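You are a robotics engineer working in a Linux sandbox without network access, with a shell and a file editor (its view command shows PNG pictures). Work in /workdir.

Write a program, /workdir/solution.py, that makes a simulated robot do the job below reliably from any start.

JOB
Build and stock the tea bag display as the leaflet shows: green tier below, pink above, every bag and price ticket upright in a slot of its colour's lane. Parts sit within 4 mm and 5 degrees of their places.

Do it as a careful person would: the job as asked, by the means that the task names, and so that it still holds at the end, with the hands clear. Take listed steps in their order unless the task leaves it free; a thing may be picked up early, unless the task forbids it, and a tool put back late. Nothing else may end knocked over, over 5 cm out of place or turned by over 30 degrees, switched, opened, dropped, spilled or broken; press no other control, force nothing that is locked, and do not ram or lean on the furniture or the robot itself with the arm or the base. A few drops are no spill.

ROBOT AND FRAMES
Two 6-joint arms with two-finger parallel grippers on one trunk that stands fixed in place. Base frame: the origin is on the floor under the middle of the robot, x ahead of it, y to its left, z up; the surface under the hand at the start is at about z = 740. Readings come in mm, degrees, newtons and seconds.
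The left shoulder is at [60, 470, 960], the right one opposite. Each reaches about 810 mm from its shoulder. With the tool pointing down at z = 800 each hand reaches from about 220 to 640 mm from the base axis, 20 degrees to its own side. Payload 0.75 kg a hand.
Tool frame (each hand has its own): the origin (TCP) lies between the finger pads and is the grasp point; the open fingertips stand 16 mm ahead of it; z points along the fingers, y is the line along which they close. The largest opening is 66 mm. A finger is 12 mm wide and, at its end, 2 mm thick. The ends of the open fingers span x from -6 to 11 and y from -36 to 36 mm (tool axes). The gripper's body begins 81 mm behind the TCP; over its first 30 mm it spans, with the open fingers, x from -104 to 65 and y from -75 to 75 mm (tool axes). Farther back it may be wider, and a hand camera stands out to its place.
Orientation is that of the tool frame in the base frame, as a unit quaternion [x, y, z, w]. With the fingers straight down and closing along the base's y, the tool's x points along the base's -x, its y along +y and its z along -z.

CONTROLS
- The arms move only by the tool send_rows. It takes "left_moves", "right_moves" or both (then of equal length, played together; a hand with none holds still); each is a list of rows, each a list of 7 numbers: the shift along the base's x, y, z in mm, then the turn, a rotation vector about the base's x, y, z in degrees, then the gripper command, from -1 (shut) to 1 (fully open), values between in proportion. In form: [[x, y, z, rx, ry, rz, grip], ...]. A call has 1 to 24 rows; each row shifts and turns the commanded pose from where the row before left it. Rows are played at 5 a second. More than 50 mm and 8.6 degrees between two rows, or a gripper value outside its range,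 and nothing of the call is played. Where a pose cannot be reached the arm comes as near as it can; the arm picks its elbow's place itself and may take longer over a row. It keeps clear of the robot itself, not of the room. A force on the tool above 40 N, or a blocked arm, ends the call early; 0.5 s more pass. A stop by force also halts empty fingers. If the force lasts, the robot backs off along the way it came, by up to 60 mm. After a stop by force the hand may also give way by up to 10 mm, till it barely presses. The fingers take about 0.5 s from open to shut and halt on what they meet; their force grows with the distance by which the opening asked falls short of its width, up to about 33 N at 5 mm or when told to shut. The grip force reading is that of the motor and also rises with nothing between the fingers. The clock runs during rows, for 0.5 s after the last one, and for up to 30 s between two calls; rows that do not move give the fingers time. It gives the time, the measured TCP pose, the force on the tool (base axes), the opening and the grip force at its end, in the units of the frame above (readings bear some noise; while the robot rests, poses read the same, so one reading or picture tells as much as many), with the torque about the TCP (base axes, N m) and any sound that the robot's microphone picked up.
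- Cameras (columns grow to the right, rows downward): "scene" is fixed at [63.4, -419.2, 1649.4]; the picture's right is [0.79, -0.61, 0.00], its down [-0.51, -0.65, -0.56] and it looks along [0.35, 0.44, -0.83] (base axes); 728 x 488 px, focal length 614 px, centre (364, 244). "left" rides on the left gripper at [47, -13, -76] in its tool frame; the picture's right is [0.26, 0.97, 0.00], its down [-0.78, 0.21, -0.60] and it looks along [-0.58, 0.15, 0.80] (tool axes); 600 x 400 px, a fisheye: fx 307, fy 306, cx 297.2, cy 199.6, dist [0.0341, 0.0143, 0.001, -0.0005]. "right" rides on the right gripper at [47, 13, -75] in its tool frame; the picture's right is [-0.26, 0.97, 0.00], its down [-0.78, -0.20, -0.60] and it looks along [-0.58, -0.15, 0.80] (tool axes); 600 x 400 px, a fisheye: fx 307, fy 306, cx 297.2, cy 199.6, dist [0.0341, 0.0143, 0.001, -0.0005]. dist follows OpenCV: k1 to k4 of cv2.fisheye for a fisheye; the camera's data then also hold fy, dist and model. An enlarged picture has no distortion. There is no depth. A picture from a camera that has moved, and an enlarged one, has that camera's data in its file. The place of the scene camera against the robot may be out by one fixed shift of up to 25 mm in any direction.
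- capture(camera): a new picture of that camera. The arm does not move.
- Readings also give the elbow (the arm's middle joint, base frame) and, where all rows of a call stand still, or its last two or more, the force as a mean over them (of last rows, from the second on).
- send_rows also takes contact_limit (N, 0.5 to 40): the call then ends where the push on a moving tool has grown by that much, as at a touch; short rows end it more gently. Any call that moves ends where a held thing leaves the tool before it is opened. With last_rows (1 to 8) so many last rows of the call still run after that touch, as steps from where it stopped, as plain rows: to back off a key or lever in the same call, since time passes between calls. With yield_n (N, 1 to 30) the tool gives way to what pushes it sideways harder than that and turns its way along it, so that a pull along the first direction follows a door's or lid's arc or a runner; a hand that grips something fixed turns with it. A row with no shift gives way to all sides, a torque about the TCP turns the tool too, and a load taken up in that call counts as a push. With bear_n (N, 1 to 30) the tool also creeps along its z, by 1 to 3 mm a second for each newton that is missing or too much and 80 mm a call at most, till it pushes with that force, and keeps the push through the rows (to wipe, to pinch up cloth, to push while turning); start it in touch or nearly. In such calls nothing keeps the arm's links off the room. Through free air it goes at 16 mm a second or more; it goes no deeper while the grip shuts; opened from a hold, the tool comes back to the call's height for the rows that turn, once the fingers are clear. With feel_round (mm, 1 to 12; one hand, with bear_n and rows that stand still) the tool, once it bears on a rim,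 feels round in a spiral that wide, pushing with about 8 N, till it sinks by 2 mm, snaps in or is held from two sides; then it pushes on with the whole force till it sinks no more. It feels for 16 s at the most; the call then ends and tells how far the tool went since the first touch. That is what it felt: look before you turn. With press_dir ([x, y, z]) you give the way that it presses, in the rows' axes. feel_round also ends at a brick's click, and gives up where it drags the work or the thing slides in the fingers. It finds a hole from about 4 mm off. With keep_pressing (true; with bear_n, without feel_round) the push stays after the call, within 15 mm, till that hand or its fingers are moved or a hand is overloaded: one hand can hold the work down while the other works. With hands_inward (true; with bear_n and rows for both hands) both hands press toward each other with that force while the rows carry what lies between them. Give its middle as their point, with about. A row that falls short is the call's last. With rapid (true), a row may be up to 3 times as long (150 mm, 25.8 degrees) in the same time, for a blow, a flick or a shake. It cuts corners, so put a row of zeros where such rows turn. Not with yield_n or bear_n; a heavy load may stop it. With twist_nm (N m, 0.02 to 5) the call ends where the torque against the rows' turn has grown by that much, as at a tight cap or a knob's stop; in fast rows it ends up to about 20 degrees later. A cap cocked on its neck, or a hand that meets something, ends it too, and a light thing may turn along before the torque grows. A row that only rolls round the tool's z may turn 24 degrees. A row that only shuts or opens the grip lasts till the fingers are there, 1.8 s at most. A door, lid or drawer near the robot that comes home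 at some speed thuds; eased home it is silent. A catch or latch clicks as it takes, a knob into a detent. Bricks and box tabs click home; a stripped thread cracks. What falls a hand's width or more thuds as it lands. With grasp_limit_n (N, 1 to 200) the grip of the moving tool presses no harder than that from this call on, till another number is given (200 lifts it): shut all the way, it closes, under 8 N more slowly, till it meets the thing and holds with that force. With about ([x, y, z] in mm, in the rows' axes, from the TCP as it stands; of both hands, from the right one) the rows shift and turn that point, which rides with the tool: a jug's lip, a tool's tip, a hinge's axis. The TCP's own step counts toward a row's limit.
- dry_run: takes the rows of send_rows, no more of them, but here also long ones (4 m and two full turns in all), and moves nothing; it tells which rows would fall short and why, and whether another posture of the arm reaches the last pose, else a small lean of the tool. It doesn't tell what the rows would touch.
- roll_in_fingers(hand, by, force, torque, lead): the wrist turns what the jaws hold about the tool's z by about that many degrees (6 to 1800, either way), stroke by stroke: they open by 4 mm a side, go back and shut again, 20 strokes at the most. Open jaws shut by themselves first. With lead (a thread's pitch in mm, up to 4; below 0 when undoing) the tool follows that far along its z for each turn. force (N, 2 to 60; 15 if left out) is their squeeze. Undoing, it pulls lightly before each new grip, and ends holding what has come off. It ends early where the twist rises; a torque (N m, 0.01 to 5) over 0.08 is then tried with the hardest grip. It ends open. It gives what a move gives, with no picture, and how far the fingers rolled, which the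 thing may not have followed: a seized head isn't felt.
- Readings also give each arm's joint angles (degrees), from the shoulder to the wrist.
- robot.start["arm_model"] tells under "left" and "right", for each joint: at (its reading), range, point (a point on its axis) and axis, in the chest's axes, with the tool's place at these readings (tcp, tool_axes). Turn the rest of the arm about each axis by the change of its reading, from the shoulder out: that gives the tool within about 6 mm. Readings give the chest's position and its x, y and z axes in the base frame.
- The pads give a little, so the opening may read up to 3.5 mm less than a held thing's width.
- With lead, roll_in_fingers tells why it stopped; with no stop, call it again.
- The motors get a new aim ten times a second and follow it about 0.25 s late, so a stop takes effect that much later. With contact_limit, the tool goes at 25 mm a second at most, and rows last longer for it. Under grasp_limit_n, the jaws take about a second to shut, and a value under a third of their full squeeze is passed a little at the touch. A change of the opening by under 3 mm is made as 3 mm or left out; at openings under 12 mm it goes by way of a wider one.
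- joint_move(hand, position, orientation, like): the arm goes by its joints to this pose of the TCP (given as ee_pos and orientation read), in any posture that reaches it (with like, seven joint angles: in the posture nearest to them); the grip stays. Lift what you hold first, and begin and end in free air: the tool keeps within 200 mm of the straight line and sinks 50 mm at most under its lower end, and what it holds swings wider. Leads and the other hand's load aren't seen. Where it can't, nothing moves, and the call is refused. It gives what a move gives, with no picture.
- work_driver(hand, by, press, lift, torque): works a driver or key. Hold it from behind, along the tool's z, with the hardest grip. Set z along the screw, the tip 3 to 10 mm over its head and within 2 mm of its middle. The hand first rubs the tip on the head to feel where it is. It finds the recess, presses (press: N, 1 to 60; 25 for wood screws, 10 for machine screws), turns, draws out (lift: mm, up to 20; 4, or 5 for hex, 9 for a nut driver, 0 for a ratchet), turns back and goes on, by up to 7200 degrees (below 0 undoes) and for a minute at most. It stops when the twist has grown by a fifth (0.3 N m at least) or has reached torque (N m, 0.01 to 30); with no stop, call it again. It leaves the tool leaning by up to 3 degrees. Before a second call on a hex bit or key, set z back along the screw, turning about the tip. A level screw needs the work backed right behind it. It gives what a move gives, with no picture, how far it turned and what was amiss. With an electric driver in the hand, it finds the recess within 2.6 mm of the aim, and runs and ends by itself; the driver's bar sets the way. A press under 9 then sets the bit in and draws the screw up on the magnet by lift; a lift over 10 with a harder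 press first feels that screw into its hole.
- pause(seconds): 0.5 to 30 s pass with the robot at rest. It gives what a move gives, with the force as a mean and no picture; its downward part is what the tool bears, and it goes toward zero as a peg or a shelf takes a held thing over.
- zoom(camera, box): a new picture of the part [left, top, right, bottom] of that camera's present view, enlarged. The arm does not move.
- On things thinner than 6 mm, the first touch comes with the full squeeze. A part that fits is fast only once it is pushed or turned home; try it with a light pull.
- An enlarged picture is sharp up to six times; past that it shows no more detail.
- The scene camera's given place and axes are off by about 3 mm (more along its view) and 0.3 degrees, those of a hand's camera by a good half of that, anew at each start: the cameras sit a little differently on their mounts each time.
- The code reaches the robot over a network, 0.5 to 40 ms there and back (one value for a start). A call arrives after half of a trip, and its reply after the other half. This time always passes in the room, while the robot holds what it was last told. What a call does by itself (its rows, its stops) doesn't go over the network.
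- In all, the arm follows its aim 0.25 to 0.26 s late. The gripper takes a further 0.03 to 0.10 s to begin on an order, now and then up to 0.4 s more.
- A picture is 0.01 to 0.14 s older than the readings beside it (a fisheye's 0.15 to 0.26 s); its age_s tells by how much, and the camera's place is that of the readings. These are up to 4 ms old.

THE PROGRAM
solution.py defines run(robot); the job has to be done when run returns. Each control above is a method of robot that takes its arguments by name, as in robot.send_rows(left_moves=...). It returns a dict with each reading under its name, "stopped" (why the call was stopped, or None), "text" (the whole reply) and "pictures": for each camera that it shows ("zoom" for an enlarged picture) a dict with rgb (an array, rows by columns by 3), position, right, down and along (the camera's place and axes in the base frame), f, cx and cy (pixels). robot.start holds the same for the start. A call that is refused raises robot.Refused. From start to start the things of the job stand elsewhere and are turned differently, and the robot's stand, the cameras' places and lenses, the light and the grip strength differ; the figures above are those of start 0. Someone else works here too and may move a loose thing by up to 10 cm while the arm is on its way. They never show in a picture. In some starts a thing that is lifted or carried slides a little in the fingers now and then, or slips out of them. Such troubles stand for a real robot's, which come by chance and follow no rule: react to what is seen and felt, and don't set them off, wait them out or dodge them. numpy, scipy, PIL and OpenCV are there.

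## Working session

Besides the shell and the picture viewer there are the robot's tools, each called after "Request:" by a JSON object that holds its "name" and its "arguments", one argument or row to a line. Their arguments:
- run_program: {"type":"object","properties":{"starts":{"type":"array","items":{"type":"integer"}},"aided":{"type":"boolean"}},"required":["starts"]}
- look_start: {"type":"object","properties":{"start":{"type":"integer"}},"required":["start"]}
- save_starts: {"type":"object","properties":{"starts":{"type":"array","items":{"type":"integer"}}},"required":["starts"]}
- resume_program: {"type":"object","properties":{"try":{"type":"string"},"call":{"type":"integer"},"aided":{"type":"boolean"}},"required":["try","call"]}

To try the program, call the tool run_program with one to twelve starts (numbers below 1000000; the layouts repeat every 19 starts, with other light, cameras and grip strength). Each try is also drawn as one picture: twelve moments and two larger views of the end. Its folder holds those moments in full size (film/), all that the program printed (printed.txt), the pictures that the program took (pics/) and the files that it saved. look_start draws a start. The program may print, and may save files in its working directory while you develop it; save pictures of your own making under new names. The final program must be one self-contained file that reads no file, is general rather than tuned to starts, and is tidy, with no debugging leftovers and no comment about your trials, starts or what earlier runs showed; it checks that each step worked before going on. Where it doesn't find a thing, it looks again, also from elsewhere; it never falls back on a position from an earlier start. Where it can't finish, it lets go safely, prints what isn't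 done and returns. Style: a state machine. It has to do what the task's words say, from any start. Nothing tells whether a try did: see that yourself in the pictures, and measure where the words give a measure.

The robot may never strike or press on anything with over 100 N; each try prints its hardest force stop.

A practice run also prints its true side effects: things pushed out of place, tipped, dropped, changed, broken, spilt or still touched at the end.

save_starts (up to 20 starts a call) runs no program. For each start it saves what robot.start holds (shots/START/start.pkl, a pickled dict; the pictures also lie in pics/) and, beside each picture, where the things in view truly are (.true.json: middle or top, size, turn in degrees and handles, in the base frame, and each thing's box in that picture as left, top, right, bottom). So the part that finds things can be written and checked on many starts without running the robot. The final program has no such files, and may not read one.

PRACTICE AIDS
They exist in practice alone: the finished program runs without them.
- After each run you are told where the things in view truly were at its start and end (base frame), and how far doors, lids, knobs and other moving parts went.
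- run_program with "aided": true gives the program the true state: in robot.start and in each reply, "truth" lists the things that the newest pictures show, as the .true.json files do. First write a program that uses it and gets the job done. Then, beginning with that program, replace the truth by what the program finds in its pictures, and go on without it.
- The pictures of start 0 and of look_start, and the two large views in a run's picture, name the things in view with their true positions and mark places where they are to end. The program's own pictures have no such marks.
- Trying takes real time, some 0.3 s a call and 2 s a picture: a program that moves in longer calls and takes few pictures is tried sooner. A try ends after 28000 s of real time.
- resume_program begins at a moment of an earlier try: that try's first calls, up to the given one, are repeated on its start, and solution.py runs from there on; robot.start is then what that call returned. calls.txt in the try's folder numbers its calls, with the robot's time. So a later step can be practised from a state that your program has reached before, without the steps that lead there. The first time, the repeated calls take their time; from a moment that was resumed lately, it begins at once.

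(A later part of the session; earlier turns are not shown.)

```bash
cd /workdir && cat src/e_plan.py src/f_sight.py
```

```text
# ---------------------------------------------------------------- keeping clear

def skin(low, high, spacing):
    """Points all over the surface of a box."""
    axes = [np.linspace(a, b, int(np.ceil((b - a) / spacing)) + 1) for a, b in zip(low, high)]
    grid = np.stack(np.meshgrid(*axes, indexing="ij"), -1).reshape(-1, 3)
    return grid[(np.isclose(grid, low) | np.isclose(grid, high)).any(1)]


FINGERTIP = (11, 0, 16)
HAND_BODY = np.vstack([skin((-20, -75, -105), (20, 75, -81), 19), skin((20, -26, -100), (65, 26, -75), 18),
                       skin((-106, -28, -150), (-20, 28, -103), 20), skin((-119, -28, -150), (-106, 28, -114), 19)])


def hand_points(opening):
    """Points on the gripper, in tool axes."""
    fingers = []
    for z in (16, 8, 0, -10, -20, -32, -44, -56, -68):
        grown, thick = min((16 - z) / 71, 1), min(2 + 0.4 * (16 - z), 25)
        for x in np.linspace(-6 - 24 * grown, 11 + 19 * grown, 2 + int(3 * grown)):
            fingers += [(x, side * (opening / 2 + y), z) for side in (1, -1) for y in (0, thick)]
    return np.vstack([fingers, HAND_BODY])


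def hull_points(thing):
    hull = thing.hull
    if len(hull.cylinders):
        radius, angles = hull.cylinders[0, 2], np.arange(8) * np.pi / 4
        return np.array([(radius * np.cos(a), radius * np.sin(a), z)
                         for a in angles for z in np.linspace(hull.low[2], hull.high[2], 10)])
    return np.vstack([skin(low, high, 15) for low, high in zip(hull.lows, hull.highs)])


def distances(things, points, radii=0.0, cap=30.0):
    """From each ball to the table or the nearest hull, up to a cap."""
    radii = np.broadcast_to(radii, len(points))
    nearest = np.minimum(points[:, 2] - TABLE_Z - radii, cap)
    for thing in things:
        hull, world = thing.hull, thing.world()
        half = np.abs(world[:3, :3]) @ (hull.high - hull.low) / 2 + cap
        off = np.abs(points - apply(world, hull.middle))
        near = np.flatnonzero((off - half).max(1) < radii)
        if len(near):
            local = apply(inverse(world), points[near])[:, None]
            out = np.maximum(hull.lows - local, local - hull.highs)
            if len(hull.cylinders):
                out[..., 0] = np.linalg.norm(local[..., :2], axis=-1) - hull.cylinders[:, 2]
                out[..., 1] = -np.inf
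            apart = np.linalg.norm(np.maximum(out, 0), axis=-1) + np.minimum(out.max(-1), 0)
            nearest[near] = np.minimum(nearest[near], apart.min(1) - radii[near])
    return nearest


def clearances(arm, postures, points, things):
    """For each posture, how near the forearm and the points (tool axes) come to anything."""
    along = np.array([[0, 0.6, 0.4, 0], [0, 0.4, 0.6, 0], [0, 0.2, 0.8, 0], [0, 0, 1, 0], [0, 0, 0.7, 0.3]])
    radii = np.r_[30, 30, 38, 42, 38, np.zeros(len(points))]
    chains = [arm.link.chain(q) for q in postures]
    balls = np.concatenate([np.vstack([along @ joints, apply(tool, points)]) for joints, tool, _ in chains])
    return distances(things, balls, np.tile(radii, len(chains))).reshape(len(chains), -1).min(1)


def sweep(start, goal):
    return np.linspace(start, goal, int(np.abs((goal - start) * (6, 6, 4, 2, 2, 2)).max() / 9) + 2)


def exits_from(arm, tool):
    """Ways out of a pose: none, straight ones, and a rise after which the shoulder lifts the arm."""
    home = unit((arm.link.shoulder - tool[:3, 3]) * (1, 1, 0))
    asides = [np.zeros(3)] + [way * far for way in (home, np.array([-1.0, 0, 0])) for far in (50, 110)]
    asides += [np.array([0, side * 70.0, 0]) for side in (1, -1)]
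    heights = (0, 25, 45, 65, 90, 125, 170)
    lines = [arm.line(tool, shifted(tool, aside + UP * up)) for aside in asides for up in heights]
    lifts = [np.vstack([line, sweep(line[-1], line[-1] - (0, by, 0, 0, 0, 0))[1:]])
             for line in lines[:3] if line is not None for by in (7, 14, 22)]
    return [arm.joints_for(tool)[None]] + [line for line in lines[1:] if line is not None] + lifts


def find_route(arm, goal, points, things):
    """Stretches of joint angles that take the tool to the goal pose, clear of all things."""
    ends = [arm.tool(), goal]
    if arm.link.slack(arm.joints_for(goal)) < 0.6:
        raise Trouble(f"the {arm.name} cannot reach")
    exits = [exits_from(arm, end) for end in ends]
    at_ends = clearances(arm, [ways[0][0] for ways in exits], points, things) - 1.0
    straight = arm.line(*ends)
    if straight is not None and norm(gap(*ends)[:3]) < 150:
        if clearances(arm, straight, points, things).min() >= min(*at_ends, 8):
            return [straight]

    @functools.cache
    def room(end, index):
        return clearances(arm, exits[end][index], points, things)

    def exit_clear(end, index, margin):
        return room(end, index).min() >= min(at_ends[end], margin, 8) and (index == 0 or room(end, index)[-1] >= margin)

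    def length(pair):
        out, back = exits[0][pair[0]], exits[1][pair[1]]
        steps = np.diff([out[0], out[-1], back[-1], back[0]], axis=0) * (6, 5, 3, 1, 1, 1)
        return np.linalg.norm(steps, axis=1).sum() + 40 * np.count_nonzero(pair)

    pairs = sorted(itertools.product(*(range(len(ways)) for ways in exits)), key=length)
    for margin, tries in ((22, 120), (10, 600), (4, 2000)):
        usable = (pair for pair in pairs if exit_clear(0, pair[0], margin) and exit_clear(1, pair[1], margin))
        for first, last in itertools.islice(usable, tries):
            across = sweep(exits[0][first][-1], exits[1][last][-1])
            ramp = np.arange(len(across)) * 2.0
            need = np.minimum(np.minimum(at_ends[0] + ramp + 99 * first, at_ends[1] + ramp[::-1] + 99 * last), margin)
            if all((clearances(arm, across[part], points, things) >= need[part]).all()
                   for part in (slice(None, None, 6), slice(None))):
                return [s for s in (exits[0][first], across, exits[1][last][::-1]) if len(s) > 1]
    raise Trouble(f"the {arm.name} finds no free way")


# ---------------------------------------------------------------- choosing a grip

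@dataclass(frozen=True)
class Grip:
    """A pinch of a part's faces, with the wrist tilted to the arm's own side in their plane."""

    tilt: float
    camera_above: bool
    offset: float

    def in_part(self, kind, arm):
        down = turn("z", arm.outward * (90 if self.camera_above else -90)) @ np.diag([-1.0, 1, -1])
        return pose((0, self.offset, kind.grip_height), turn("x", -arm.outward * self.tilt) @ down)

    def cost(self):
        view = ((self.tilt - 22) / 22) ** 2 if self.camera_above else 3 + (self.tilt / 25) ** 2
        return view + (max(self.tilt - 35, 0) / 7) ** 2 + (self.offset / 18) ** 2


def grips_for(kind):
    return [Grip(tilt, above, offset) for offset in kind.offsets for above in (True, False)
            for tilt in (0, 8, 15, 22, 28, 34, 40, 45, 50) if tilt <= kind.steepest]


def opening_for(spot, lean):
    """How far the fingers open; farther where they are to tip the part as they close."""
    return max(spot.opening, 2 * spot.kind.grip_height * np.sin(np.radians(lean)) + spot.kind.thickness + 7)


def grip_costs(arm, spot, things=None):
    """For each grip: how ill it suits a part or a seat, and the best turn of the part's frame.

    A round part may be spun; a part that is picked up may be tipped towards the robot in its slot.
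    """
    kind, grips = spot.kind, grips_for(spot.kind)
    angles = list(itertools.product(kind.spins, kind.leans if isinstance(spot, Thing) else (0,)))
    hands = [hand_points(opening_for(spot, lean)) for _, lean in angles]
    turns = np.array([pose(rot=turn("z", about) @ turn("y", -lean)) for about, lean in angles])
    costs = np.full((len(grips), len(turns)), np.inf)
    for i, grip in enumerate(grips):
        found = []
        for j, (_, lean) in enumerate(angles):
            tool = spot.stance() @ turns[j] @ grip.in_part(kind, arm)
            postures = [arm.link.solve(t) for t in (tool, shifted(tool, UP * kind.rise))]
            slack = min(arm.link.slack(q) for q in postures)
            if slack > 1.2:
                found.append((6 / slack + lean + (postures[0][3] / 60) ** 2 + (postures[0][5] / 200) ** 2, j, postures))
        for cost, j, postures in sorted(found, key=lambda f: f[0])[:None if things else 1]:
            if cost < costs[i].min():
                room = clearances(arm, postures, hands[j], things).min() if things else 30.0
                costs[i, j] = cost + 16 / (room + 1 - kind.room) if room > kind.room else np.inf
    return costs.min(1), turns[costs.argmin(1)]


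# ---------------------------------------------------------------- keeping track of the things

def agrees(tally, share=0.6, least=8):
    return tally[0] >= max(least, share * tally[1])


def disagrees(tally):
    return tally[1] >= 24 and tally[0] < 0.4 * tally[1]


class Table:
    """Everything on the table, and what the hands' cameras have shown of it."""

    IN_SEAT = np.array([0.5, 0.3, 0.1, 0.15, 0.3, 0.4])
    SLIDE = (0.2, 0.7, 5, 0.7, 0.3, 0.3)
    NARROW, WIDE = (3.5, 1.5), (10, 6, 3, 1.5)

    def __init__(self):
        self.belief = Belief()
        self.green, self.pink = make_tier("green"), make_tier("pink")
        self.stores = [make_caddy(), make_caddy(), make_post_stand(), make_ticket_stand()]
        self.holders = [self.green, self.pink] + self.stores
        self.leaflet = make_leaflet()
        self.parts = []
        for holder in self.holders:
            self.belief.add(holder, ON_TABLE)
        for seat in (seat for store in self.stores for seat in store.seats):
            self.parts.append(self.belief.add(make_part(seat.kind), self.IN_SEAT))
            self.assume_seated(self.parts[-1], seat)

    def things(self, without=()):
        return [t for t in self.holders + self.parts + [self.leaflet] if t.found and t not in without]

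    def missing(self):
        return [t for t in self.holders + self.parts if not t.found and t.parent is None]

    def lose(self, thing):
        """Notes that a thing is no longer where it was."""
        self.belief.put(thing, thing.world(), None, ON_TABLE)
        thing.sit_on(None)
        thing.set_found(False)

    def keep_leaflet_behind(self):
        """A tier that stands farther back than before shows that the leaflet does, too."""
        for tier in (self.green, self.pink):
            self.leaflet.pose[0, 3] = max(self.leaflet.pose[0, 3], tier.place()[0] + tier.hull.high[0])

    def assume_seated(self, part, seat):
        part.sit_on(seat)
        self.belief.put(part, seat.place, seat.holder, self.IN_SEAT)

    def targets(self, view):
        eye = view.pose()[:3, 3]
        return [t for t in self.things() if t.shape is not None and len(t.shape.rims)
                and norm(apply(t.world(), t.shape.middle) - eye) < 560 and view.may_show(t)]

    def look(self, arm):
        """Takes a picture and corrects the belief by it."""
        self.view = arm.view()
        self.register(arm)

    def register(self, arm):
        view, belief = self.view, self.belief
        targets = self.targets(view)
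        fixed = [t for t in targets if t.parent is None]
        for holder in fixed:
            belief.loosen(holder, ON_TABLE * 0.08)
        doubt = min([norm(belief.doubt(t, arm.camera, t.place())) for t in fixed], default=0)
        before = belief.snapshot()
        if doubt > 4:
            self.tallies = self.fit_trusted(targets, self.WIDE, belief.swing(view, targets, min(doubt / 2, 9)))
        else:
            self.tallies = self.fit_trusted(targets, self.NARROW)
        if not agrees(self.tally(targets), 0.6):
            first, tallies, merit = belief.snapshot(), self.tallies, self.merit(targets)
            belief.restore(before)
            belief.loosen(arm.hand, arm.HAND_SPREAD * 2)
            for holder in fixed:
                belief.loosen(holder, ON_TABLE * 1.5)
            self.tallies = self.fit_trusted(targets, self.WIDE, belief.swing(view, targets, 4))
            if self.merit(targets) < merit + 10:
                belief.restore(first)
                self.tallies = tallies
        for holder in fixed:
            self.follow_shove(holder)
        if arm.load is not None:
            self.follow_slide(arm.load)

    def follow_shove(self, holder):
        """The holders are light: a part that catches may have pushed one aside."""
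        good, tested = self.tally(holder.family())
        if tested >= 60 and good < 0.85 * tested:
            self.refit(holder, ON_TABLE * 5, reaches=self.WIDE, share=0.75, gain=40)

    def follow_slide(self, part):
        """A held part may have slid down in the fingers."""
        before, tallies, height = self.belief.snapshot(), self.tallies, part.place()[2]
        slides = [np.array([0, 0, -down, 0, 0, 0]) for down in (0, 4, 8, 12)]
        self.refit(part, self.SLIDE, slides, UP * part.kind.grip_height, share=0.5, gain=6)
        if part.kind is not TIER and part.place()[2] > height - 2.5:
            self.belief.restore(before)
            self.tallies = tallies

    def fit_trusted(self, targets, reaches, guess=None):
        """Fits the last picture, leaving out the things that are not where they were."""
        before = self.belief.snapshot()
        tallies = self.belief.fit([self.view], targets, reaches, guess)
        trusted = [t for t in targets if not disagrees(tallies[t])]
        if len(trusted) < len(targets):
            self.belief.restore(before)
            tallies.update(self.belief.fit([self.view], trusted, reaches, guess))
        return tallies

    def tally(self, things):
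        return sum((self.tallies.get(t, 0) for t in things), np.zeros(2, int))

    def has_moved(self, holder):
        good, tested = self.tally([t for t in holder.family() if t.kind is not TICKET])  # these may have tipped
        return tested >= 60 and good < 0.45 * tested

    def merit(self, things):
        good, tested = self.tally(things)
        return 2 * good - tested + 20 * good / max(tested, 1)

    def refit(self, thing, spread, guesses=(np.zeros(6),), pivot=None, reaches=(4, 2, 1.5), share=0.6, least=8,
              gain=-np.inf):
        """Lets one thing move in the last picture, from each guess. True if it then lies on its edges.

        The new pose is kept only if its merit is higher by `gain`.
        """
        family, before, tallies = thing.family(), self.belief.snapshot(), self.tallies
        best = (self.merit(family) + gain, tallies, before)
        for guess in guesses:
            self.belief.restore(before)
            self.belief.loosen(thing, spread, pivot)
            state = np.zeros(len(self.belief.cov))
            state[thing.columns] = guess
            self.tallies = tallies | self.belief.fit([self.view], family, reaches, state)
            if agrees(self.tally(family), share, least) and self.merit(family) > best[0]:
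                best = (self.merit(family), self.tallies, self.belief.snapshot())
        self.tallies = best[1]
        self.belief.restore(best[2])
        return agrees(self.tally(family), share, least)

    def recheck(self, part, just_set=True):
        """Measures anew, in the last picture, how a part stands. False if it does not show there."""
        if part.parent is None:
            return self.refit(part, ON_TABLE * 3, reaches=self.WIDE, share=0.55)
        farthest = 0 if part.kind is not TICKET else 20 if part.parent in self.stores else 10
        leans = sorted(range(-farthest, farthest + 1, 5), key=abs)
        guesses = [np.array([0, 0, 0, 0, lean - rotvec(part.pose[:3, :3])[1], 0]) for lean in leans]
        self.refit(part, part.seat.play, guesses, share=0.45)
        if just_set and not agrees(self.tally([part]), 0.7):
            self.try_riding_high(part)
        return agrees(self.tally([part]), 0.45)

    def try_riding_high(self, part):
        """A part may have caught on the rim of its seat."""
        seat, before, tallies = part.seat, self.belief.snapshot(), self.tallies
        best = (self.merit(part.family()) + 12, tallies, before)
        for y, z, lean in part.kind.caught:
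            self.belief.restore(before)
            self.belief.put(part, seat.place @ pose((0, y, z), turn("x", lean)), seat.holder, seat.play)
            self.tallies = tallies
            fits = self.refit(part, (0, 4, 2, 0.6 + abs(lean) / 8, 0, 0), pivot=UP * part.kind.grip_height,
                              reaches=(6, 3, 1.5), share=0.7, least=20)
            height = gap(seat.place, part.pose)[2]
            if fits and abs(height - z) < 0.25 * seat.depth and self.merit(part.family()) > best[0]:
                best = (self.merit(part.family()), self.tallies, self.belief.snapshot())
        self.tallies = best[1]
        self.belief.restore(best[2])

    def doubt_grip(self, part):
        """Allows for a held part having shifted and turned in the fingers."""
        self.belief.loosen(part, (0, 1.2, 1, part.kind.swivel, 0, 0), UP * part.kind.grip_height)

    def measure_grip(self, part):
        """Finds how a held ticket sits in the fingers, from its end as it shows against the bare floor."""
        view, hand, pivot = self.view, part.parent.world(), UP * (part.kind.grip_height - 10)
        pixels = view.project(apply(hand, FINGERTIP)) + np.mgrid[-30:30, -100:-6].reshape(2, -1).T
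        eye, rays = view.pose()[:3, 3], view.rays(pixels)
        looks_like = (part.colour, "pink")  # a red face turns pale at a grazing angle
        shown = sum(view.share_at(pixels, MATERIALS.index(colour)) for colour in looks_like) - 0.5

        def place(change):
            return part.pose @ pose(pivot + (0, *change[:2]), turn("x", change[2])) @ pose(-pivot)

        def score(change):
            into = inverse(hand @ place(change))
            covered = np.isfinite(part.shape.cast(apply(into, eye), rays @ into[:3, :3].T)[0])
            return shown[covered].sum() - 3 * norm(change / (4, 5, 10)) ** 2

        best = np.zeros(3)
        for spans, steps in (((8, 12, 30), (1, 4, 3)), ((1.5, 3, 3), (0.5, 1, 1))):
            changes = itertools.product(*(np.arange(-span, span + 0.1, step) for span, step in zip(spans, steps)))
            best = max((best + change for change in changes), key=score)
        if norm((inverse(part.pose) @ place(best))[1:3, 3] / (2.2, 4.5)) > 1:
            self.belief.put(part, place(best), part.parent, (0.2, 1, 2, 1.2, 0.3, 0.3), pivot)

    def find(self, thing):
        return self.find_seated(thing) or (thing in self.holders and self.locate(thing))

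    def find_seated(self, part):
        """Tries a lost part in each empty seat that the last picture shows."""
        fits, before = [], self.belief.snapshot()
        seats = [seat for holder in self.holders if holder.found for seat in holder.seats]
        for seat in (seat for seat in seats if seat.kind is part.kind and seat.part is None):
            part.set_found(True)
            self.assume_seated(part, seat)
            self.tallies[part] = np.zeros(2, int)
            if self.view.may_show(part) and self.recheck(part) and agrees(self.tallies[part], 0.7, 14):
                fits.append((self.merit([part]), seat, self.belief.snapshot()))
            self.belief.restore(before)
            part.sit_on(None)
        part.set_found(bool(fits))
        if fits:
            _, seat, after = max(fits, key=lambda fit: fit[0])
            self.belief.restore(after)
            part.sit_on(seat)
        return part.found

    def locate(self, holder):
        """Searches the last picture for a holder that stands on the table, first where it was last."""
        view, family, store = self.view, holder.family(), holder in self.stores
        enough = 0.65 if store or len(family) == 1 else 0.4
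        x, y = view.on_level(view.centre, TABLE_Z)[:2]
        places = [(1, holder.pose)] if view.may_show(holder) and lean_of(holder.pose) < 0.1 else []
        places += candidates([view], holder.all_marks(), (x - 260, x + 260, y - 300, y + 300), np.arange(-60, 61, 4), 3)
        for score, place in places:
            if score < enough or distances(self.things(family), place[None, :3, 3] + UP * 20)[0] < 15:
                continue
            before = self.belief.snapshot()
            self.belief.put(holder, place, None, ON_TABLE * 25)
            for thing in family:
                thing.found = True
                if thing.kind in (BAG, TICKET) and not thing.checked:
                    self.read_colour(thing)
            tallies = self.belief.fit([view], self.targets(view), (12, 8, 4, 2))
            own = [tallies.get(t, np.zeros(2)) for t in family if len(t.shape.rims)]
            if store:
                fits = agrees(sum(own), 0.7, min(34, 11 * len(own))) and all(agrees(tally, 0.4, 4) for tally in own)
            else:
                fits = agrees(sum(own), 0.7, 60)
            if fits:
                self.tallies.update(tallies)
                return True
            self.belief.restore(before)
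            holder.set_found(False)
        return False

    def read_colour(self, part):
        spots = skin((-6, -14, part.kind.grip_height - 6), (6, 14, part.kind.grip_height + 2), 3)
        pixels = self.view.project(apply(part.world(), spots))
        part.colour = max(TAGS, key=lambda colour: self.view.share_at(pixels, MATERIALS.index(colour)).sum())
        part.shape = part_shape(part.kind, part.colour)
```

```bash
cd /workdir && sed -n 1,300p src/g_job.py
```

```text
# ---------------------------------------------------------------- the job

@dataclass(eq=False)
class Task:
    """One part's way to one seat. The turns are those of the part's frame at either end."""

    arm: Arm
    part: Thing
    seat: Seat
    grip: Grip
    turns: tuple
    cost: float
    origin: Seat
    jams: int = 0
    setbacks: int = 0


class Costs:
    """What the grips cost at each place, worked out when first asked for."""

    RELAY = 9.0

    def __init__(self, table, arms, failures):
        self.table, self.arms, self.failures = table, arms, failures

    @functools.cache
    def at(self, arm, spot, careful, part):
        if not careful:
            return grip_costs(arm, spot)
        without = [part] + ([spot.part] if isinstance(spot, Seat) else [])
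        return grip_costs(arm, spot, self.table.things(without))

    def direct(self, part, seat, careful=(True, True), source=None, arms=None):
        tasks = []
        for arm in arms or self.arms:
            ends = [self.at(arm, spot, care, part if care else None) for spot, care in zip((source or part, seat), careful)]
            grips = grips_for(part.kind)
            failed = [task.grip for task in self.failures if task.arm is arm and task.seat is seat]
            total = ends[0][0] + ends[1][0] + [grip.cost() + 4 * (len(failed) + failed.count(grip)) for grip in grips]
            i = int(total.argmin())
            tasks.append(Task(arm, part, seat, grips[i], (ends[0][1][i], ends[1][1][i]), total[i], part.seat))
        return min(tasks, key=lambda task: task.cost)

    def route(self, part, seat, careful=(True, True)):
        """The cost of the best way and its first leg: direct, or by a free seat that both hands reach."""
        task = self.direct(part, seat, careful)
        best = (task.cost, task)
        for relay in seat.holder.seats if task.cost > self.RELAY else ():
            if relay.kind is seat.kind and relay.part is None and relay is not seat:
                first = self.direct(part, relay, careful)
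                cost = first.cost + self.RELAY + self.direct(part, seat, careful[1:] * 2, relay).cost
                best = min(best, (cost, first), key=lambda way: way[0])
        return best


class Job:
    """The state machine. Each state does one step, checks it and returns the next state."""

    OVERVIEWS = [(420, 130), (520, 190), (460, 340), (530, 440), (450, 520),
                 (340, 230), (490, 90), (560, 300), (480, 600), (350, 420)]
    HOVERS = (15, 11, 8)
    PATIENCE = 12
    INSPECTIONS = {1: ("green", 0), 4: ("pink", -50)}

    def __init__(self, robot):
        self.robot, self.table = robot, Table()
        self.belief = self.table.belief
        self.arms = [Arm(robot, side, self.belief) for side in HANDS]
        self.away, self.inspected, self.failures = set(), set(), []
        self.step = self.setbacks = 0
        self.task = self.waiting = self.second_leg = None
        self.front = self.back = self.stack = None

    def run(self, state):
        while state is not None:
            try:
                state = state()
            except (Trouble, self.robot.Refused) as trouble:
                print(f"Setback: {trouble}")
                self.setbacks += 1
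                overdue = self.setbacks - self.PATIENCE
                state = self.recover if overdue <= 0 else self.give_up if overdue <= 3 else None
        self.report()

    # ------------------------------------------------------------ moving about

    def rest_pose(self, arm):
        return pose((270, arm.outward * 500, 1080)) @ Grip(22, True, 0).in_part(TIER, arm)

    def travel(self, arm, goal):
        """Takes the tool, with its load, to a pose; the other arm makes room first."""
        for other in self.away - {arm}:
            self.rest(other)
        self.away.add(arm)
        arm.sync()
        points, load = hand_points(arm.opening), arm.load.family() if arm.load else []
        if load:
            outline = hull_points(arm.load)
            points = np.vstack([points, apply(arm.load.pose, outline - UP * 6 * (outline[:, 2:] < 1))])
        arm.follow(find_route(arm, goal, points, self.table.things(load)), 30 if load else 42)

    def rest(self, arm):
        self.travel(arm, self.rest_pose(arm))
        self.away.remove(arm)

    def viewpoint(self, arm, goals):
        """Looks from the first of these poses that is in reach and clear of everything."""
        for goal in goals:
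            joints = arm.joints_for(goal)
            if arm.link.slack(joints) > 2 and clearances(arm, [joints], hand_points(66), self.table.things())[0] > 12:
                self.travel(arm, goal)
                arm.set_opening(66)
                self.table.look(arm)
                return True
        return False

    def overview(self, arm, x, y, heights=(1000, 970, 940, 910, 1050)):
        if self.viewpoint(arm, [pose((x, y, z)) @ Grip(32, True, 0).in_part(TIER, arm) for z in heights]):
            for thing in self.table.missing():
                if self.table.find(thing) and thing.seat is not None:
                    self.judge(thing.seat)

    def back_off(self, arm):
        """Takes the tool straight up, as far as it can go."""
        for rise in (35, 25, 15):
            if arm.line(arm.tool(), shifted(arm.tool(), UP * rise)) is not None:
                return arm.move(shifted(arm.tool(), UP * rise))

    # ------------------------------------------------------------ states: what to do

    def survey(self):
        for arm in self.arms:
            arm.jump(arm.joints_for(self.rest_pose(arm)))
        for arm in self.arms:
            for x, y in self.OVERVIEWS[:5]:
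                self.overview(arm, x, arm.outward * y)
        return self.choose

    def search(self):
        """Looks for what is missing: first where it was last, then all over the table."""
        thing = self.table.missing()[0]
        x, y = thing.place()[:2]
        free = sorted((arm for arm in self.arms if arm.load is None), key=lambda arm: -arm.outward * y)
        near = [(arm, x + ahead, y + arm.outward * aside, (910, 940, 970, 1000, 1050))
                for arm in free for ahead, aside in ((0, 20), (-70, 80), (60, 80), (0, -60)) if x > 0]
        far = [(arm, x, arm.outward * y) for arm in free for x, y in self.OVERVIEWS[::-1]]
        for spot in near + far:
            self.overview(*spot)
            if thing.found:
                return self.choose
        print(f"The {thing} was not found.")
        return self.give_up

    def stages(self):
        """The seats to fill, step by step as on the leaflet."""
        green, pink = self.table.green, self.table.pink
        steps = [(green, BAG), (green, POST), (green, TIER), (pink, BAG), (pink, TICKET)]
        return [[seat for seat in tier.seats if seat.kind is kind] for tier, kind in steps]

    def choose(self):
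        if self.table.missing():
            return self.search
        if self.front is None:
            self.lay_out()
        self.table.keep_leaflet_behind()
        built = all(seat.filled() for seat in self.stages()[1])
        if not self.front.filled() or not (self.back.filled() or built):
            return self.choose_swap
        for step, seats in enumerate(self.stages()):
            if not all(seat.filled() for seat in seats):
                self.step = step
                self.task = self.next_task([seat for seat in seats if not seat.filled()])
                return self.approach
            if step in self.INSPECTIONS and step not in self.inspected:
                self.inspected.add(step)
                return functools.partial(self.inspect, *self.INSPECTIONS[step])
        return self.finish

    def lay_out(self):
        """The display is built where the pink tier lies, in reach of both arms; that one waits behind."""
        table = self.table
        table.leaflet.pose, table.leaflet.found = pose(table.green.place() + (88, 0, 0)), True
        x = table.pink.place()[0]

        def free_place(x, wanted):
            outline = hull_points(table.green)
            outline = outline[outline[:, 2] > 10]
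            for y in sorted(np.arange(-150, 151, 3) + table.pink.place()[1], key=lambda y: abs(y - wanted)):
                points = outline + (x, y, TABLE_Z + 20) - UP * 10
                if distances([t for store in table.stores for t in store.family()], points).min() > 13:
                    return flat_pose(x, y, TABLE_Z, 0)
            raise Trouble("no room for the tiers")

        self.front = Seat(None, TIER, free_place(x, 0), 0, TIER.opening, "green")
        self.back = Seat(None, TIER, free_place(x + 144, 0), 0, TIER.opening, "pink")
        self.stack = Seat(None, TIER, shifted(self.front.place, UP * 40), 0, TIER.opening, "pink")

    def choose_swap(self):
        """One hand holds the pink tier aside while the other brings the green one to the front."""
        table, costs = self.table, Costs(self.table, self.arms, self.failures)
        if len(table.green.family()) > 1 and not self.front.filled():
            self.front.place = table.green.world()
            table.green.sit_on(self.front)
            self.judge(self.front)
            return self.choose
        if self.waiting and self.front.filled():
            self.task, self.waiting = self.waiting, None
            return self.carry
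        if self.waiting:
            self.rest(self.waiting.arm)
            free = [arm for arm in self.arms if arm is not self.waiting.arm]
            self.task = costs.direct(table.green, self.front, arms=free)
        elif self.front.filled():
            self.task = costs.direct(table.pink, self.back)
        elif self.back.filled():
            self.task = costs.direct(table.green, self.front)
        else:
            ways = []
            for one, other in (self.arms, self.arms[::-1]):
                rest = costs.direct(table.green, self.front, (True, False), arms=[other]).cost
                direct, by_stack = (costs.direct(table.pink, seat, (True, False), arms=[one])
                                    for seat in (self.back, self.stack))
                onward = costs.direct(table.pink, self.back, (False, False), self.stack).cost
                ways += [(rest + direct.cost, direct), (rest + by_stack.cost + onward, by_stack)]
            self.task = self.waiting = min(ways, key=lambda way: way[0])[1]
        return self.approach

    def next_task(self, seats):
        costs, kind = Costs(self.table, self.arms, self.failures), seats[0].kind
        if self.second_leg:
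            (part, seat), self.second_leg = self.second_leg, None
            return costs.direct(part, seat)
        for seat in seats:
            if seat.part is not None and seat.suits(seat.part):
                return costs.direct(seat.part, seat)
        every = [seat for stage in self.stages() for seat in stage]
        later = [seat for seat in every if seat.kind is kind and not seat.filled()]
        parts = [part for part in self.table.parts + [self.table.pink]
                 if part.kind is kind and not (part.seat in every and part.seat.filled())]
        table = np.array([[min(costs.route(part, seat, (seat in seats, False))[0], 1e3) if seat.suits(part) else 1e6
                           for seat in later] for part in parts])
        pairs = [(parts[i], later[j]) for i, j in zip(*linear_sum_assignment(table)) if later[j] in seats]
        ways = [(*costs.route(part, seat), seat) for part, seat in pairs if seat.part is None]

        def urgency(way):
            cost, task, seat = way
            upright = lean_of(task.turns[0]) < 1
            return (np.isfinite(cost), task.seat is not seat, seat.place[0, 3], upright, task.grip.tilt > 34,
                    task.arm in self.away, cost)

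        cost, task, seat = max(ways, key=urgency)
        if task.seat is not seat:
            self.second_leg = (task.part, seat)
        return task

    # ------------------------------------------------------------ states: one part's way

    def grasp_pose(self, above=0.0):
        task = self.task
        return task.part.stance() @ task.turns[0] @ pose(UP * above) @ task.grip.in_part(task.part.kind, task.arm)

    def seated_pose(self, above=0.0, twist=0.0):
        """The tool's pose that holds the part so far above its seat."""
        task = self.task
        place = task.seat.world() @ pose((*task.part.kind.nudges[task.jams], above), turn("z", twist)) @ task.turns[1]
        return place @ inverse(task.part.pose)

    def hover_pose(self):
        """The tool's pose that holds the part clear above its seat, as high as the arm reaches."""
        arm, depth = self.task.arm, self.task.seat.depth
        poses = [self.seated_pose(depth + hover) for hover in self.HOVERS]
        return next((p for p in poses if arm.link.slack(arm.joints_for(p)) > 0.9), poses[-1])

    def can_seat(self):
        """Whether the seat is free and in reach, with the part as it now sits in the fingers."""
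        arm, part, seat = self.task.arm, self.task.part, self.task.seat
        path = arm.line(self.hover_pose(), self.seated_pose())
        if path is None or seat.part is not None or (seat.holder is not None and not seat.holder.found):
            return False
        room = clearances(arm, path[-1:], hand_points(seat.opening), self.table.things(part.family()))
        return room[0] > part.kind.room - 3

    def approach(self):
        arm, part = self.task.arm, self.task.part
        if not np.isfinite(self.task.cost):
            return self.draw_near
        arm.set_opening(opening_for(part, lean_of(self.task.turns[0])))
        self.travel(arm, self.grasp_pose(part.kind.rise))
        self.table.look(arm)
        if not self.table.recheck(part, just_set=False):
            holder = part.parent
            self.table.lose(holder if holder and not agrees(self.table.tally(holder.family()), 0.4) else part)
            raise Trouble(f"the {part} is not where it was")
        if part.seat is self.task.seat and part.seat.holds_well():
            part.checked = True
            return self.choose
        return self.grasp
```

```bash
cd /workdir && sed -n 300,570p src/g_job.py; cat dbg.py
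```

```text
    def draw_near(self):
        """Slides an empty tier that is out of reach towards the robot, by the front wall of a slot."""
        part = self.task.part
        things, loose = self.table.things([part]), part.kind is TIER and part.parent is None
        grips = sorted((grip for grip in grips_for(TIER) if loose and abs(grip.offset) < 20), key=Grip.cost)
        for by, grip, arm in itertools.product((40, 25), grips, (arm for arm in self.arms if arm.load is None)):
            hold, shift = pose((-36.5, 0, 2)) @ grip.in_part(TIER, arm), np.array([-by, 0, 0])
            path = arm.line(shifted(part.world() @ hold, shift), part.world() @ hold)
            if (path is not None and arm.link.slack(path[-1]) > 2
                    and clearances(arm, path, hand_points(15), things).min() > TIER.room
                    and distances(things, apply(part.world(), hull_points(part)) + shift + UP * 10).min() > 6):
                self.task.arm = arm
                return functools.partial(self.drag, hold, shift)
        raise Trouble(f"the {part} or its place is out of reach")

    def drag(self, hold, shift):
        arm, part = self.task.arm, self.task.part
        arm.set_opening(15)
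        self.travel(arm, shifted(part.world() @ hold, UP * 25))
        self.table.look(arm)
        self.confirm(part)
        for above in (20, 0):
            arm.settle(shifted(part.world() @ hold, UP * above), within=1.5)
        arm.shut(10)
        if arm.opening < 1.5:
            raise Trouble(f"the fingers missed the {part}")
        arm.move(shifted(arm.tool(), shift), 5, free=False)
        arm.set_opening(15)
        self.back_off(arm)
        self.table.lose(part)
        return self.search

    def grasp(self):
        arm, part = self.task.arm, self.task.part
        kind = part.kind
        arm.settle(self.grasp_pose(kind.rise), within=2.5)
        if part.opening < kind.opening:
            self.straddle()
        else:
            arm.settle(self.grasp_pose(), within=1.5)
        arm.shut(kind.squeeze)
        if not arm.holds(part):
            if part.parent is not None:
                self.table.assume_seated(part, part.seat)
            raise Trouble(f"the fingers missed the {part}")
        ideal = self.task.grip.in_part(kind, arm)
        off = inverse(ideal) @ inverse(self.grasp_pose() @ inverse(ideal)) @ arm.tool()
        slip = np.r_[off[:3, 3], rotvec(off[:3, :3])] * (1, 0, 1, 0, 1, 0)
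        held = ideal @ pose(slip[:3], from_rotvec(slip[3:]))
        askew = abs(rotvec(part.pose[:3, :3])[0]) > 8
        self.belief.put(part, inverse(held), arm.hand, (0.2, 0.5, 0.5, 0.5, 0.3, 0.3), ideal[:3, 3])
        if askew:
            self.table.doubt_grip(part)
        part.sit_on(None)
        arm.load = part
        self.inspected.discard(self.step)
        return self.check_grip if kind is TIER else self.lift

    def straddle(self):
        """With little room to open, the fingers go over the part's top edge and then draw it upright."""
        part = self.task.part
        top = UP * part.hull.high[2]
        edge = apply(part.world(), top) - apply(part.stance(), top)
        for above, aside in ((19, 1), (9, 1), (6, 0)):
            self.task.arm.settle(shifted(self.grasp_pose(above), edge * aside), within=0.9)

    def check_grip(self):
        """A tier stands loose, so it may have been moved at the last moment."""
        arm, part = self.task.arm, self.task.part
        self.table.look(arm)
        if self.table.has_moved(part):
            arm.load = None
            self.table.lose(part)
            raise Trouble(f"the {part} is not in the fingers as it should be")
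        return self.lift

    def lift(self):
        arm, part = self.task.arm, self.task.part
        arm.move(shifted(arm.tool(), UP * part.kind.rise), 10)
        self.table.look(arm)
        return self.choose if self.task is self.waiting else self.carry

    def carry(self):
        self.travel(self.task.arm, self.hover_pose())
        return self.align

    def offset(self):
        """Where the foot of the held part is, from its seat."""
        return self.task.part.place() - self.task.seat.world()[:3, 3]

    def align(self):
        arm, part, seat = self.task.arm, self.task.part, self.task.seat
        for _ in range(3):
            self.table.look(arm)
            if seat.holder is not None:
                self.confirm(seat.holder.root())
            off = norm(self.offset()[:2])
            arm.settle(self.seated_pose(seat.depth + 5), part.pose[:3, 3], part.kind.aim if seat.depth else 3)
            if off < 4:
                break
        return self.insert

    def confirm(self, holder):
        if self.table.has_moved(holder):
            self.table.lose(holder)
            self.table.find(holder)
            self.task.setbacks += 1
            raise Trouble(f"the {holder} is not where it was")

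    def insert(self):
        arm, part, seat = self.task.arm, self.task.part, self.task.seat
        floor = -part.kind.press
        for _ in range(4):
            before = self.offset()[2]
            aim = max(before - 12, floor)
            arm.move(self.seated_pose(aim, part.kind.twist * (aim == floor)), 5, free=False)
            if aim == floor or before - self.offset()[2] < 3:
                break
        if part.kind is TIER and seat.depth:
            self.table.doubt_grip(part)
            self.table.look(arm)
        feet = [(0, side * part.hull.high[1] * 0.9, 0) for side in (1, -1)]
        if apply(inverse(seat.world()) @ part.world(), feet)[:, 2].max() > (0.62 * seat.depth or 12):
            return self.unjam
        if floor > 0:
            arm.settle(self.seated_pose(max(floor, self.offset()[2] - 3)), part.pose[:3, 3], part.kind.aim)
        return self.release

    def unjam(self):
        task = self.task
        task.arm.move(self.hover_pose())
        if task.jams + 1 == len(task.part.kind.nudges):
            raise Trouble(f"the {task.part} does not go in")
        task.jams += 1
        self.table.doubt_grip(task.part)
        self.belief.loosen(task.seat.holder or self.table.green, ON_TABLE)
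        return self.examine if task.part.kind is TICKET else self.align

    def examine(self):
        """Over the tier a held ticket mirrors the pink and hardly shows; over the floor it does."""
        arm = self.task.arm
        self.travel(arm, shifted(self.rest_pose(arm), (-50, -60 * arm.outward, -60)))
        self.table.view = arm.view()
        self.table.measure_grip(self.task.part)
        return self.carry if self.can_seat() else self.turn_back

    def release(self):
        arm, part, seat = self.task.arm, self.task.part, self.task.seat
        aside = np.clip(self.offset() * (1, 1, 0), -3, 3) * (part.kind is BAG)
        arm.load = None
        part.sit_on(seat)
        spread = ON_TABLE * 3 if seat.holder is None else np.multiply(part.kind.play, 0.5)
        self.belief.put(part, shifted(seat.place, aside), seat.holder, spread)
        arm.set_opening(seat.opening)
        arm.move(shifted(arm.tool(), UP * part.kind.rise), 12)
        return self.verify

    def verify(self):
        arm, part, seat = self.task.arm, self.task.part, self.task.seat
        self.table.look(arm)
        if self.table.recheck(part):
            self.judge(seat)
        else:
            self.table.lose(part)
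        return self.choose

    def judge(self, seat):
        part = seat.part
        part.checked = seat.holds_well() or part.redone >= 6
        part.redone += not part.checked

    def inspect(self, colour, x):
        """Looks over a stocked tier with both hands; what is out of place gets set again."""
        tier = getattr(self.table, colour)
        for arm in sorted(self.arms, key=lambda arm: arm not in self.away):
            places = [tier.world() @ pose((x, arm.outward * y, 180 - TIER.grip_height)) for y in (30, 70, 110)]
            goals = [place @ Grip(tilt, True, 0).in_part(TIER, arm) for place in places for tilt in (28, 36, 44)]
            for seat in tier.seats if self.viewpoint(arm, goals) else ():
                if seat.filled() and self.table.tally([seat.part])[1] >= 18:
                    if self.table.recheck(seat.part):
                        self.judge(seat)
                    elif not agrees(self.table.tally([seat.part]), 0.25, 0):
                        self.table.lose(seat.part)
        return self.choose

    # ------------------------------------------------------------ states: trouble, and the end

    def recover(self):
        """Finds out what the hands still hold, and goes on from there."""
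        reply, task, self.second_leg = self.robot.pause(seconds=1), self.task, None
        for arm in self.arms:
            arm.take(reply)
            if arm.load is not None and not arm.holds(arm.load):
                self.table.lose(arm.load)
                arm.load = None
        if self.waiting and self.waiting.arm.load is None:
            self.waiting = None
        if task is None:
            return self.choose
        self.task = task if task.arm.load else None
        if task.arm.load is None:
            task.arm.set_opening(task.part.opening)
        self.back_off(task.arm)
        if self.task is None or task is self.waiting:
            return self.choose
        task.setbacks, task.jams = task.setbacks + 1 + (task.jams > 0), 0
        if task.setbacks > 1 and task.origin is not None:
            return self.turn_back
        return self.carry if task.seat.holder is None or task.seat.holder.found else self.give_up

    def turn_back(self):
        """Puts the part back, or a ticket into a spare slot, to look things over and grip it anew."""
        task = self.task
        self.failures.append(replace(task))
        self.inspected.clear()
        tried = [failure for failure in self.failures if failure.part is task.part]
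        ways = [(seat, np.eye(4)) for seat in self.stages()[-1] if seat.kind is task.part.kind]
        ways += [(task.origin, task.turns[0])] + [(failure.seat, failure.turns[1]) for failure in tried]
        for seat, turned in sorted(ways, key=lambda way: sum(failure.seat is way[0] for failure in tried)):
            task.seat, task.turns, task.jams = seat, (task.turns[0], turned), 0
            if self.can_seat():
                return self.carry
        return self.give_up

    def give_up(self):
        """Sets down what the hands hold, and takes them away."""
        self.setbacks = max(self.setbacks, self.PATIENCE)
        for arm in self.arms:
            if arm.load is not None:
                if arm.holds(arm.load):
                    self.set_down(arm)
                part, arm.load = arm.load, None
                self.table.lose(part)
                arm.set_opening(part.kind.opening)
                self.back_off(arm)
        return self.finish

    def set_down(self, arm):
        """Lowers the held part onto the nearest free spot of the table."""
        part = arm.load
        outline, things = apply(part.world(), hull_points(part)), self.table.things(part.family())
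        down = TABLE_Z + 1 - outline[:, 2].min()
        shifts = [np.array([x, y, down]) for x in range(-400, 401, 20) for y in range(-500, 501, 20)]
        for shift in sorted(shifts, key=norm):
            goal, points = shifted(arm.tool(), shift), outline + shift + UP * 15
            if (abs(points[:, 0].mean() - self.front.place[0, 3] - 100) < 110
                    and arm.line(shifted(goal, UP * 30), goal) is not None
                    and distances(things, np.vstack([points, apply(goal, hand_points(66))])).min() > 10):
                self.travel(arm, shifted(goal, UP * 30))
                return arm.move(goal, 5, free=False)

    def finish(self):
        for arm in list(self.away):
            self.rest(arm)

    def report(self):
        names = ("green tier's bags", "posts", "pink tier on the posts", "pink tier's bags", "price tickets")
        counts = [(name, sum(seat.filled() and seat.holds_well(1) for seat in seats), len(seats))
                  for name, seats in zip(names, self.stages())]
        undone = [f"{name} ({done} of {count} in place)" for name, done, count in counts if done < count]
        print("Not done: " + "; ".join(undone) if undone else "The display is built and stocked.")


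def run(robot):
    job = Job(robot)
    job.run(job.survey)

# ---- dev instrumentation
import pickle,traceback,time,os,collections
np.set_printoptions(suppress=True,linewidth=220,precision=1)
LOG=open('log.txt','w'); DUMP=dict(looks=[],moves=[]); CUR={'n':0}
def say(*a): print(*a,file=LOG,flush=True)
def six(a): return np.r_[a[:3,3],rotvec(a[:3,:3])]
def draw(tb,name):
    view=tb.view; im=np.clip(view.image*min(200/view.light,1.6),0,255).astype(np.uint8)
    for t in tb.targets(view):
        e=Edges(view,t,tb.belief.solids())
        if not len(e.points): continue
        e.search(1.5)
        for p,w,d in zip(e.predicted(),e.weight,e.misses()):
            c=(0,255,0) if w and abs(d)<max(1.5,.6*e.scale) else (255,255,0) if w else (0,255,255)
            cv2.circle(im,tuple(np.rint(p*16).astype(int)),12,c,-1,cv2.LINE_AA,4)
    cv2.putText(im,name,(4,14),0,.5,(255,255,255)); cv2.imwrite(f'L{name.split()[0]}.jpg',im[...,::-1],[1,88])
_look=Table.look
def look(s,arm,*a,**k):
    job=CUR['job']; before={b:b.world() for b in s.belief.bodies}; t0=time.process_time(); snap=s.belief.snapshot(); names=[str(b) if isinstance(b,Thing) else b.name for b in s.belief.bodies]
    _look(s,arm,*a,**k); r=collections.defaultdict(lambda:np.zeros(2,int),s.tallies); n=len(DUMP['looks']); tk=job.task
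    idx=lambda sn:([(st,None if p is None else s.belief.bodies.index(p)) for st,p in sn[0]],sn[1].astype(np.float32))
    DUMP['looks'].append(dict(call=CUR['n'],side=arm.side,state=CUR['state'],joints=[x.joints for x in job.arms],before=idx(snap),after=idx(s.belief.snapshot()),names=names,found=[b.found for b in s.belief.bodies],mount=arm.mount,gains=arm.gains,opening=arm.opening,part=tk and s.belief.bodies.index(tk.part)))
    txt=f'   look {n} c{CUR["n"]} {time.process_time()-t0:.1f}s hand {gap(before[arm.hand],arm.hand.world())} all {sum(r.values(),np.zeros(2,int))}'
    bad=[f'{t}{v}' for t,v in r.items() if v[1]>=12 and v[0]<.6*v[1]]
    if tk and CUR['state'] not in('survey',):
        p=tk.part; top=(0,0,p.kind.grip_height)
        txt+=f' part {r[p]} '+(f'inhand {six(inverse(pose(top))@tk.grip.in_part(p.kind,arm)@p.pose@pose(top))} sd {s.belief.doubt(p,arm.hand,p.place())}' if arm.load else f'seat {six(inverse(p.seat.world()@pose(top))@p.world()@pose(top)) if p.seat else six(p.world())}')
    say(txt,'BAD '+' '.join(bad) if bad else ''); draw(s,f'{n:03d} {CUR["state"]} {tk.part if tk else ""}')
    return r
Table.look=look
_loc=Table.locate
def loc(s,h):
    r=_loc(s,h)
    if r: say('   located',h,six(h.pose)[[0,1,5]],[f'{t.colour} {s.tally([t])}' for t in h.family()]); draw(s,f'{len(DUMP["looks"])-1:03d} located')
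    return r
Table.locate=loc
_follow=Arm.follow
def follow(s,st,*a,**k):
    q0=s.joints; r=_follow(s,st,*a,**k); goal=s.link.forward(st[-1][-1]); f=CUR['r'][s.side+'_ft_force']
    DUMP['moves'].append(dict(side=s.side,q0=q0,goal=st[-1][-1],q=s.joints,cmd=s.nominal.solve(s.command),sides=s.sides.copy(),free=k.get('free',a[1] if len(a)>1 else True),ok=r,load=s.load and s.load.name,f=f,path=np.vstack(st)))
    say(f'   move c{CUR["n"]} {s.side[0]} by {gap(s.link.forward(q0),goal)[:3]} off {gap(goal,s.pose)} f {np.array(f)} o {s.opening}',s.stopped or '')
    return r
Arm.follow=follow
class Spy:
    def __init__(s,r): s._r=r; s.start=r.start; s.Refused=r.Refused
    def __getattr__(s,k):
        def call(**a):
            r=getattr(s._r,k)(**a); CUR['n']+=1
            if 'stopped' in r and 'left_ee_pos' in r:
                CUR['r']=r; extra=[l for l in r['text'].split('\n') if not l.startswith(('left','right','chest','time'))]
                if extra or r['stopped']: say('   REPLY',k,extra,r['stopped'])
            if r.get('truth'): DUMP.setdefault('truth',[]).append((CUR['n'],r['truth']))
            return r
        return call
def traced(name):
    f=getattr(Job,name)
    def g(s,*a,**k):
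        CUR['state']=name
        if name in('approach','carry','align','recover','inspect','verify','search'): snap(s,name)
        if name=='approach':
            k_=s.task; say(f'TASK {k_.arm.side} {k_.part} from {k_.part.place()} to {k_.seat.world()[:3,3]} {k_.grip} cost {k_.cost:.1f} t={CUR["r"]["time_s"]}')
        elif name not in('choose',): say(' ',name,f'c{CUR["n"]}')
        try: r=f(s,*a,**k)
        except Exception as e: say('!'+repr(e)[:300]); raise
        if name=='grasp': say('   opening',s.task.arm.opening,CUR['r'][s.task.arm.side+'_grip_force'])
        return r
    g.__name__=name; setattr(Job,name,g)
for n_ in 'survey choose draw_near drag approach grasp check_grip turn_back lift carry align insert release verify finish recover unjam examine inspect search give_up'.split():
    if hasattr(Job,n_): traced(n_)
_mg=Table.measure_grip
def mg(s,part):
    p0=part.pose; t0=time.process_time(); _put=s.belief.put; _n=globals()['norm']; got=[]
    globals()['norm']=lambda v:(got.append(v),_n(v))[1]
    _mg(s,part); globals()['norm']=_n
    say(f'   measure {part} foot change {[g for g in got if len(g)==2][-1]*(2.2,4.5)} {"ADOPTED" if part.pose is not p0 else "kept"} {time.process_time()-t0:.1f}s')
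    DUMP['looks'].append(dict(DUMP['looks'][-1],state='examine',call=CUR['n'])); draw(s,f'{len(DUMP["looks"])-1:03d} examine')
Table.measure_grip=mg
_judge=Job.judge
def judge(s,seat):
    _judge(s,seat); p=seat.part; e=seat.errors()
    if not p.checked or p.kind is TICKET or e[0]>2.7: say(f'   judge {p} {six(inverse(seat.world())@p.world())} {s.table.tally([p])} err {e[0]:.1f} {e[1]:.1f}','' if p.checked else 'REDO')
Job.judge=judge
import sys,types,io,zlib,base64
def module():
    m=types.ModuleType(__name__); m.__dict__.update(globals()); sys.modules[__name__]=m
class Pk(pickle.Pickler):
    def persistent_id(s,o):
        if isinstance(o,Kind): return ('kind',o.name)
        if isinstance(o,Spy): return ('robot',0)
        if isinstance(o,(View,Edges,Shape,types.MethodType)): return ('none',0)
        if isinstance(o,np.ndarray) and o.size>10000: return ('f32',o.astype(np.float32).tobytes(),o.shape)
class Un(pickle.Unpickler):
    def persistent_load(s,k):
        return {x.name:x for x in(BAG,POST,TICKET,TIER)}[k[1]] if k[0]=='kind' else s.robot if k[0]=='robot' else np.frombuffer(k[1],np.float32).reshape(k[2]).astype(float) if k[0]=='f32' else None
def snap(job,name):
    module(); b=io.BytesIO(); Pk(b).dump(job); DUMP.setdefault('snaps',[]).append((CUR['n'],name,zlib.compress(b.getvalue(),1)))
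def unsnap(data,robot):
    module(); u=Un(io.BytesIO(zlib.decompress(data))); u.robot=robot; job=u.load(); t=job.table; t0=Table()
    for a,b in zip(t.holders+t.parts+[t.leaflet],t0.holders+t0.parts+[t0.leaflet]):
        a.hull,a.shape,a.marks=b.hull,b.shape,b.marks
        for k,v in b.__dict__.items(): a.__dict__.setdefault(k,v)
        if a.kind in(BAG,TICKET) and a.colour: a.shape=part_shape(a.kind,a.colour)
    return job
def run(robot):
    t0=time.time(); DUMP['start']={k:v for k,v in robot.start.items()}; spy=Spy(robot)
    if 'RESUME' in globals():
        n,name,data,DUMP['start']=pickle.loads(base64.b64decode(RESUME)); job=unsnap(data,spy); CUR['n']=n; CUR['r']=robot.start
        for k,v in EXTRA.items(): job.__dict__.setdefault(k,v)
        first=lambda:getattr(job,name)
    else: job=Job(spy); first=None
    CUR['job']=job
    try: job.run(first() if first else job.survey)
    except Exception as e:
        say('!'+repr(e)); say('#'+traceback.format_exc().replace('\n','\n#')); print('EXC',CUR['state'],repr(e))
    try:
        if CUR['state']!='finish': robot.pause(seconds=1); robot.capture(camera='scene'); robot.capture(camera=job.task.arm.side)
    except Exception: pass
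    for a in job.arms: say(a.side,np.array2string(a.link.errors,precision=2),six(inverse(a.mount)@a.camera.pose),np.array2string(a.extra_lag.ravel(),precision=2))
    say('real',time.time()-t0,'cpu',time.process_time()); pickle.dump(DUMP,open('dump.pkl','wb'))
```

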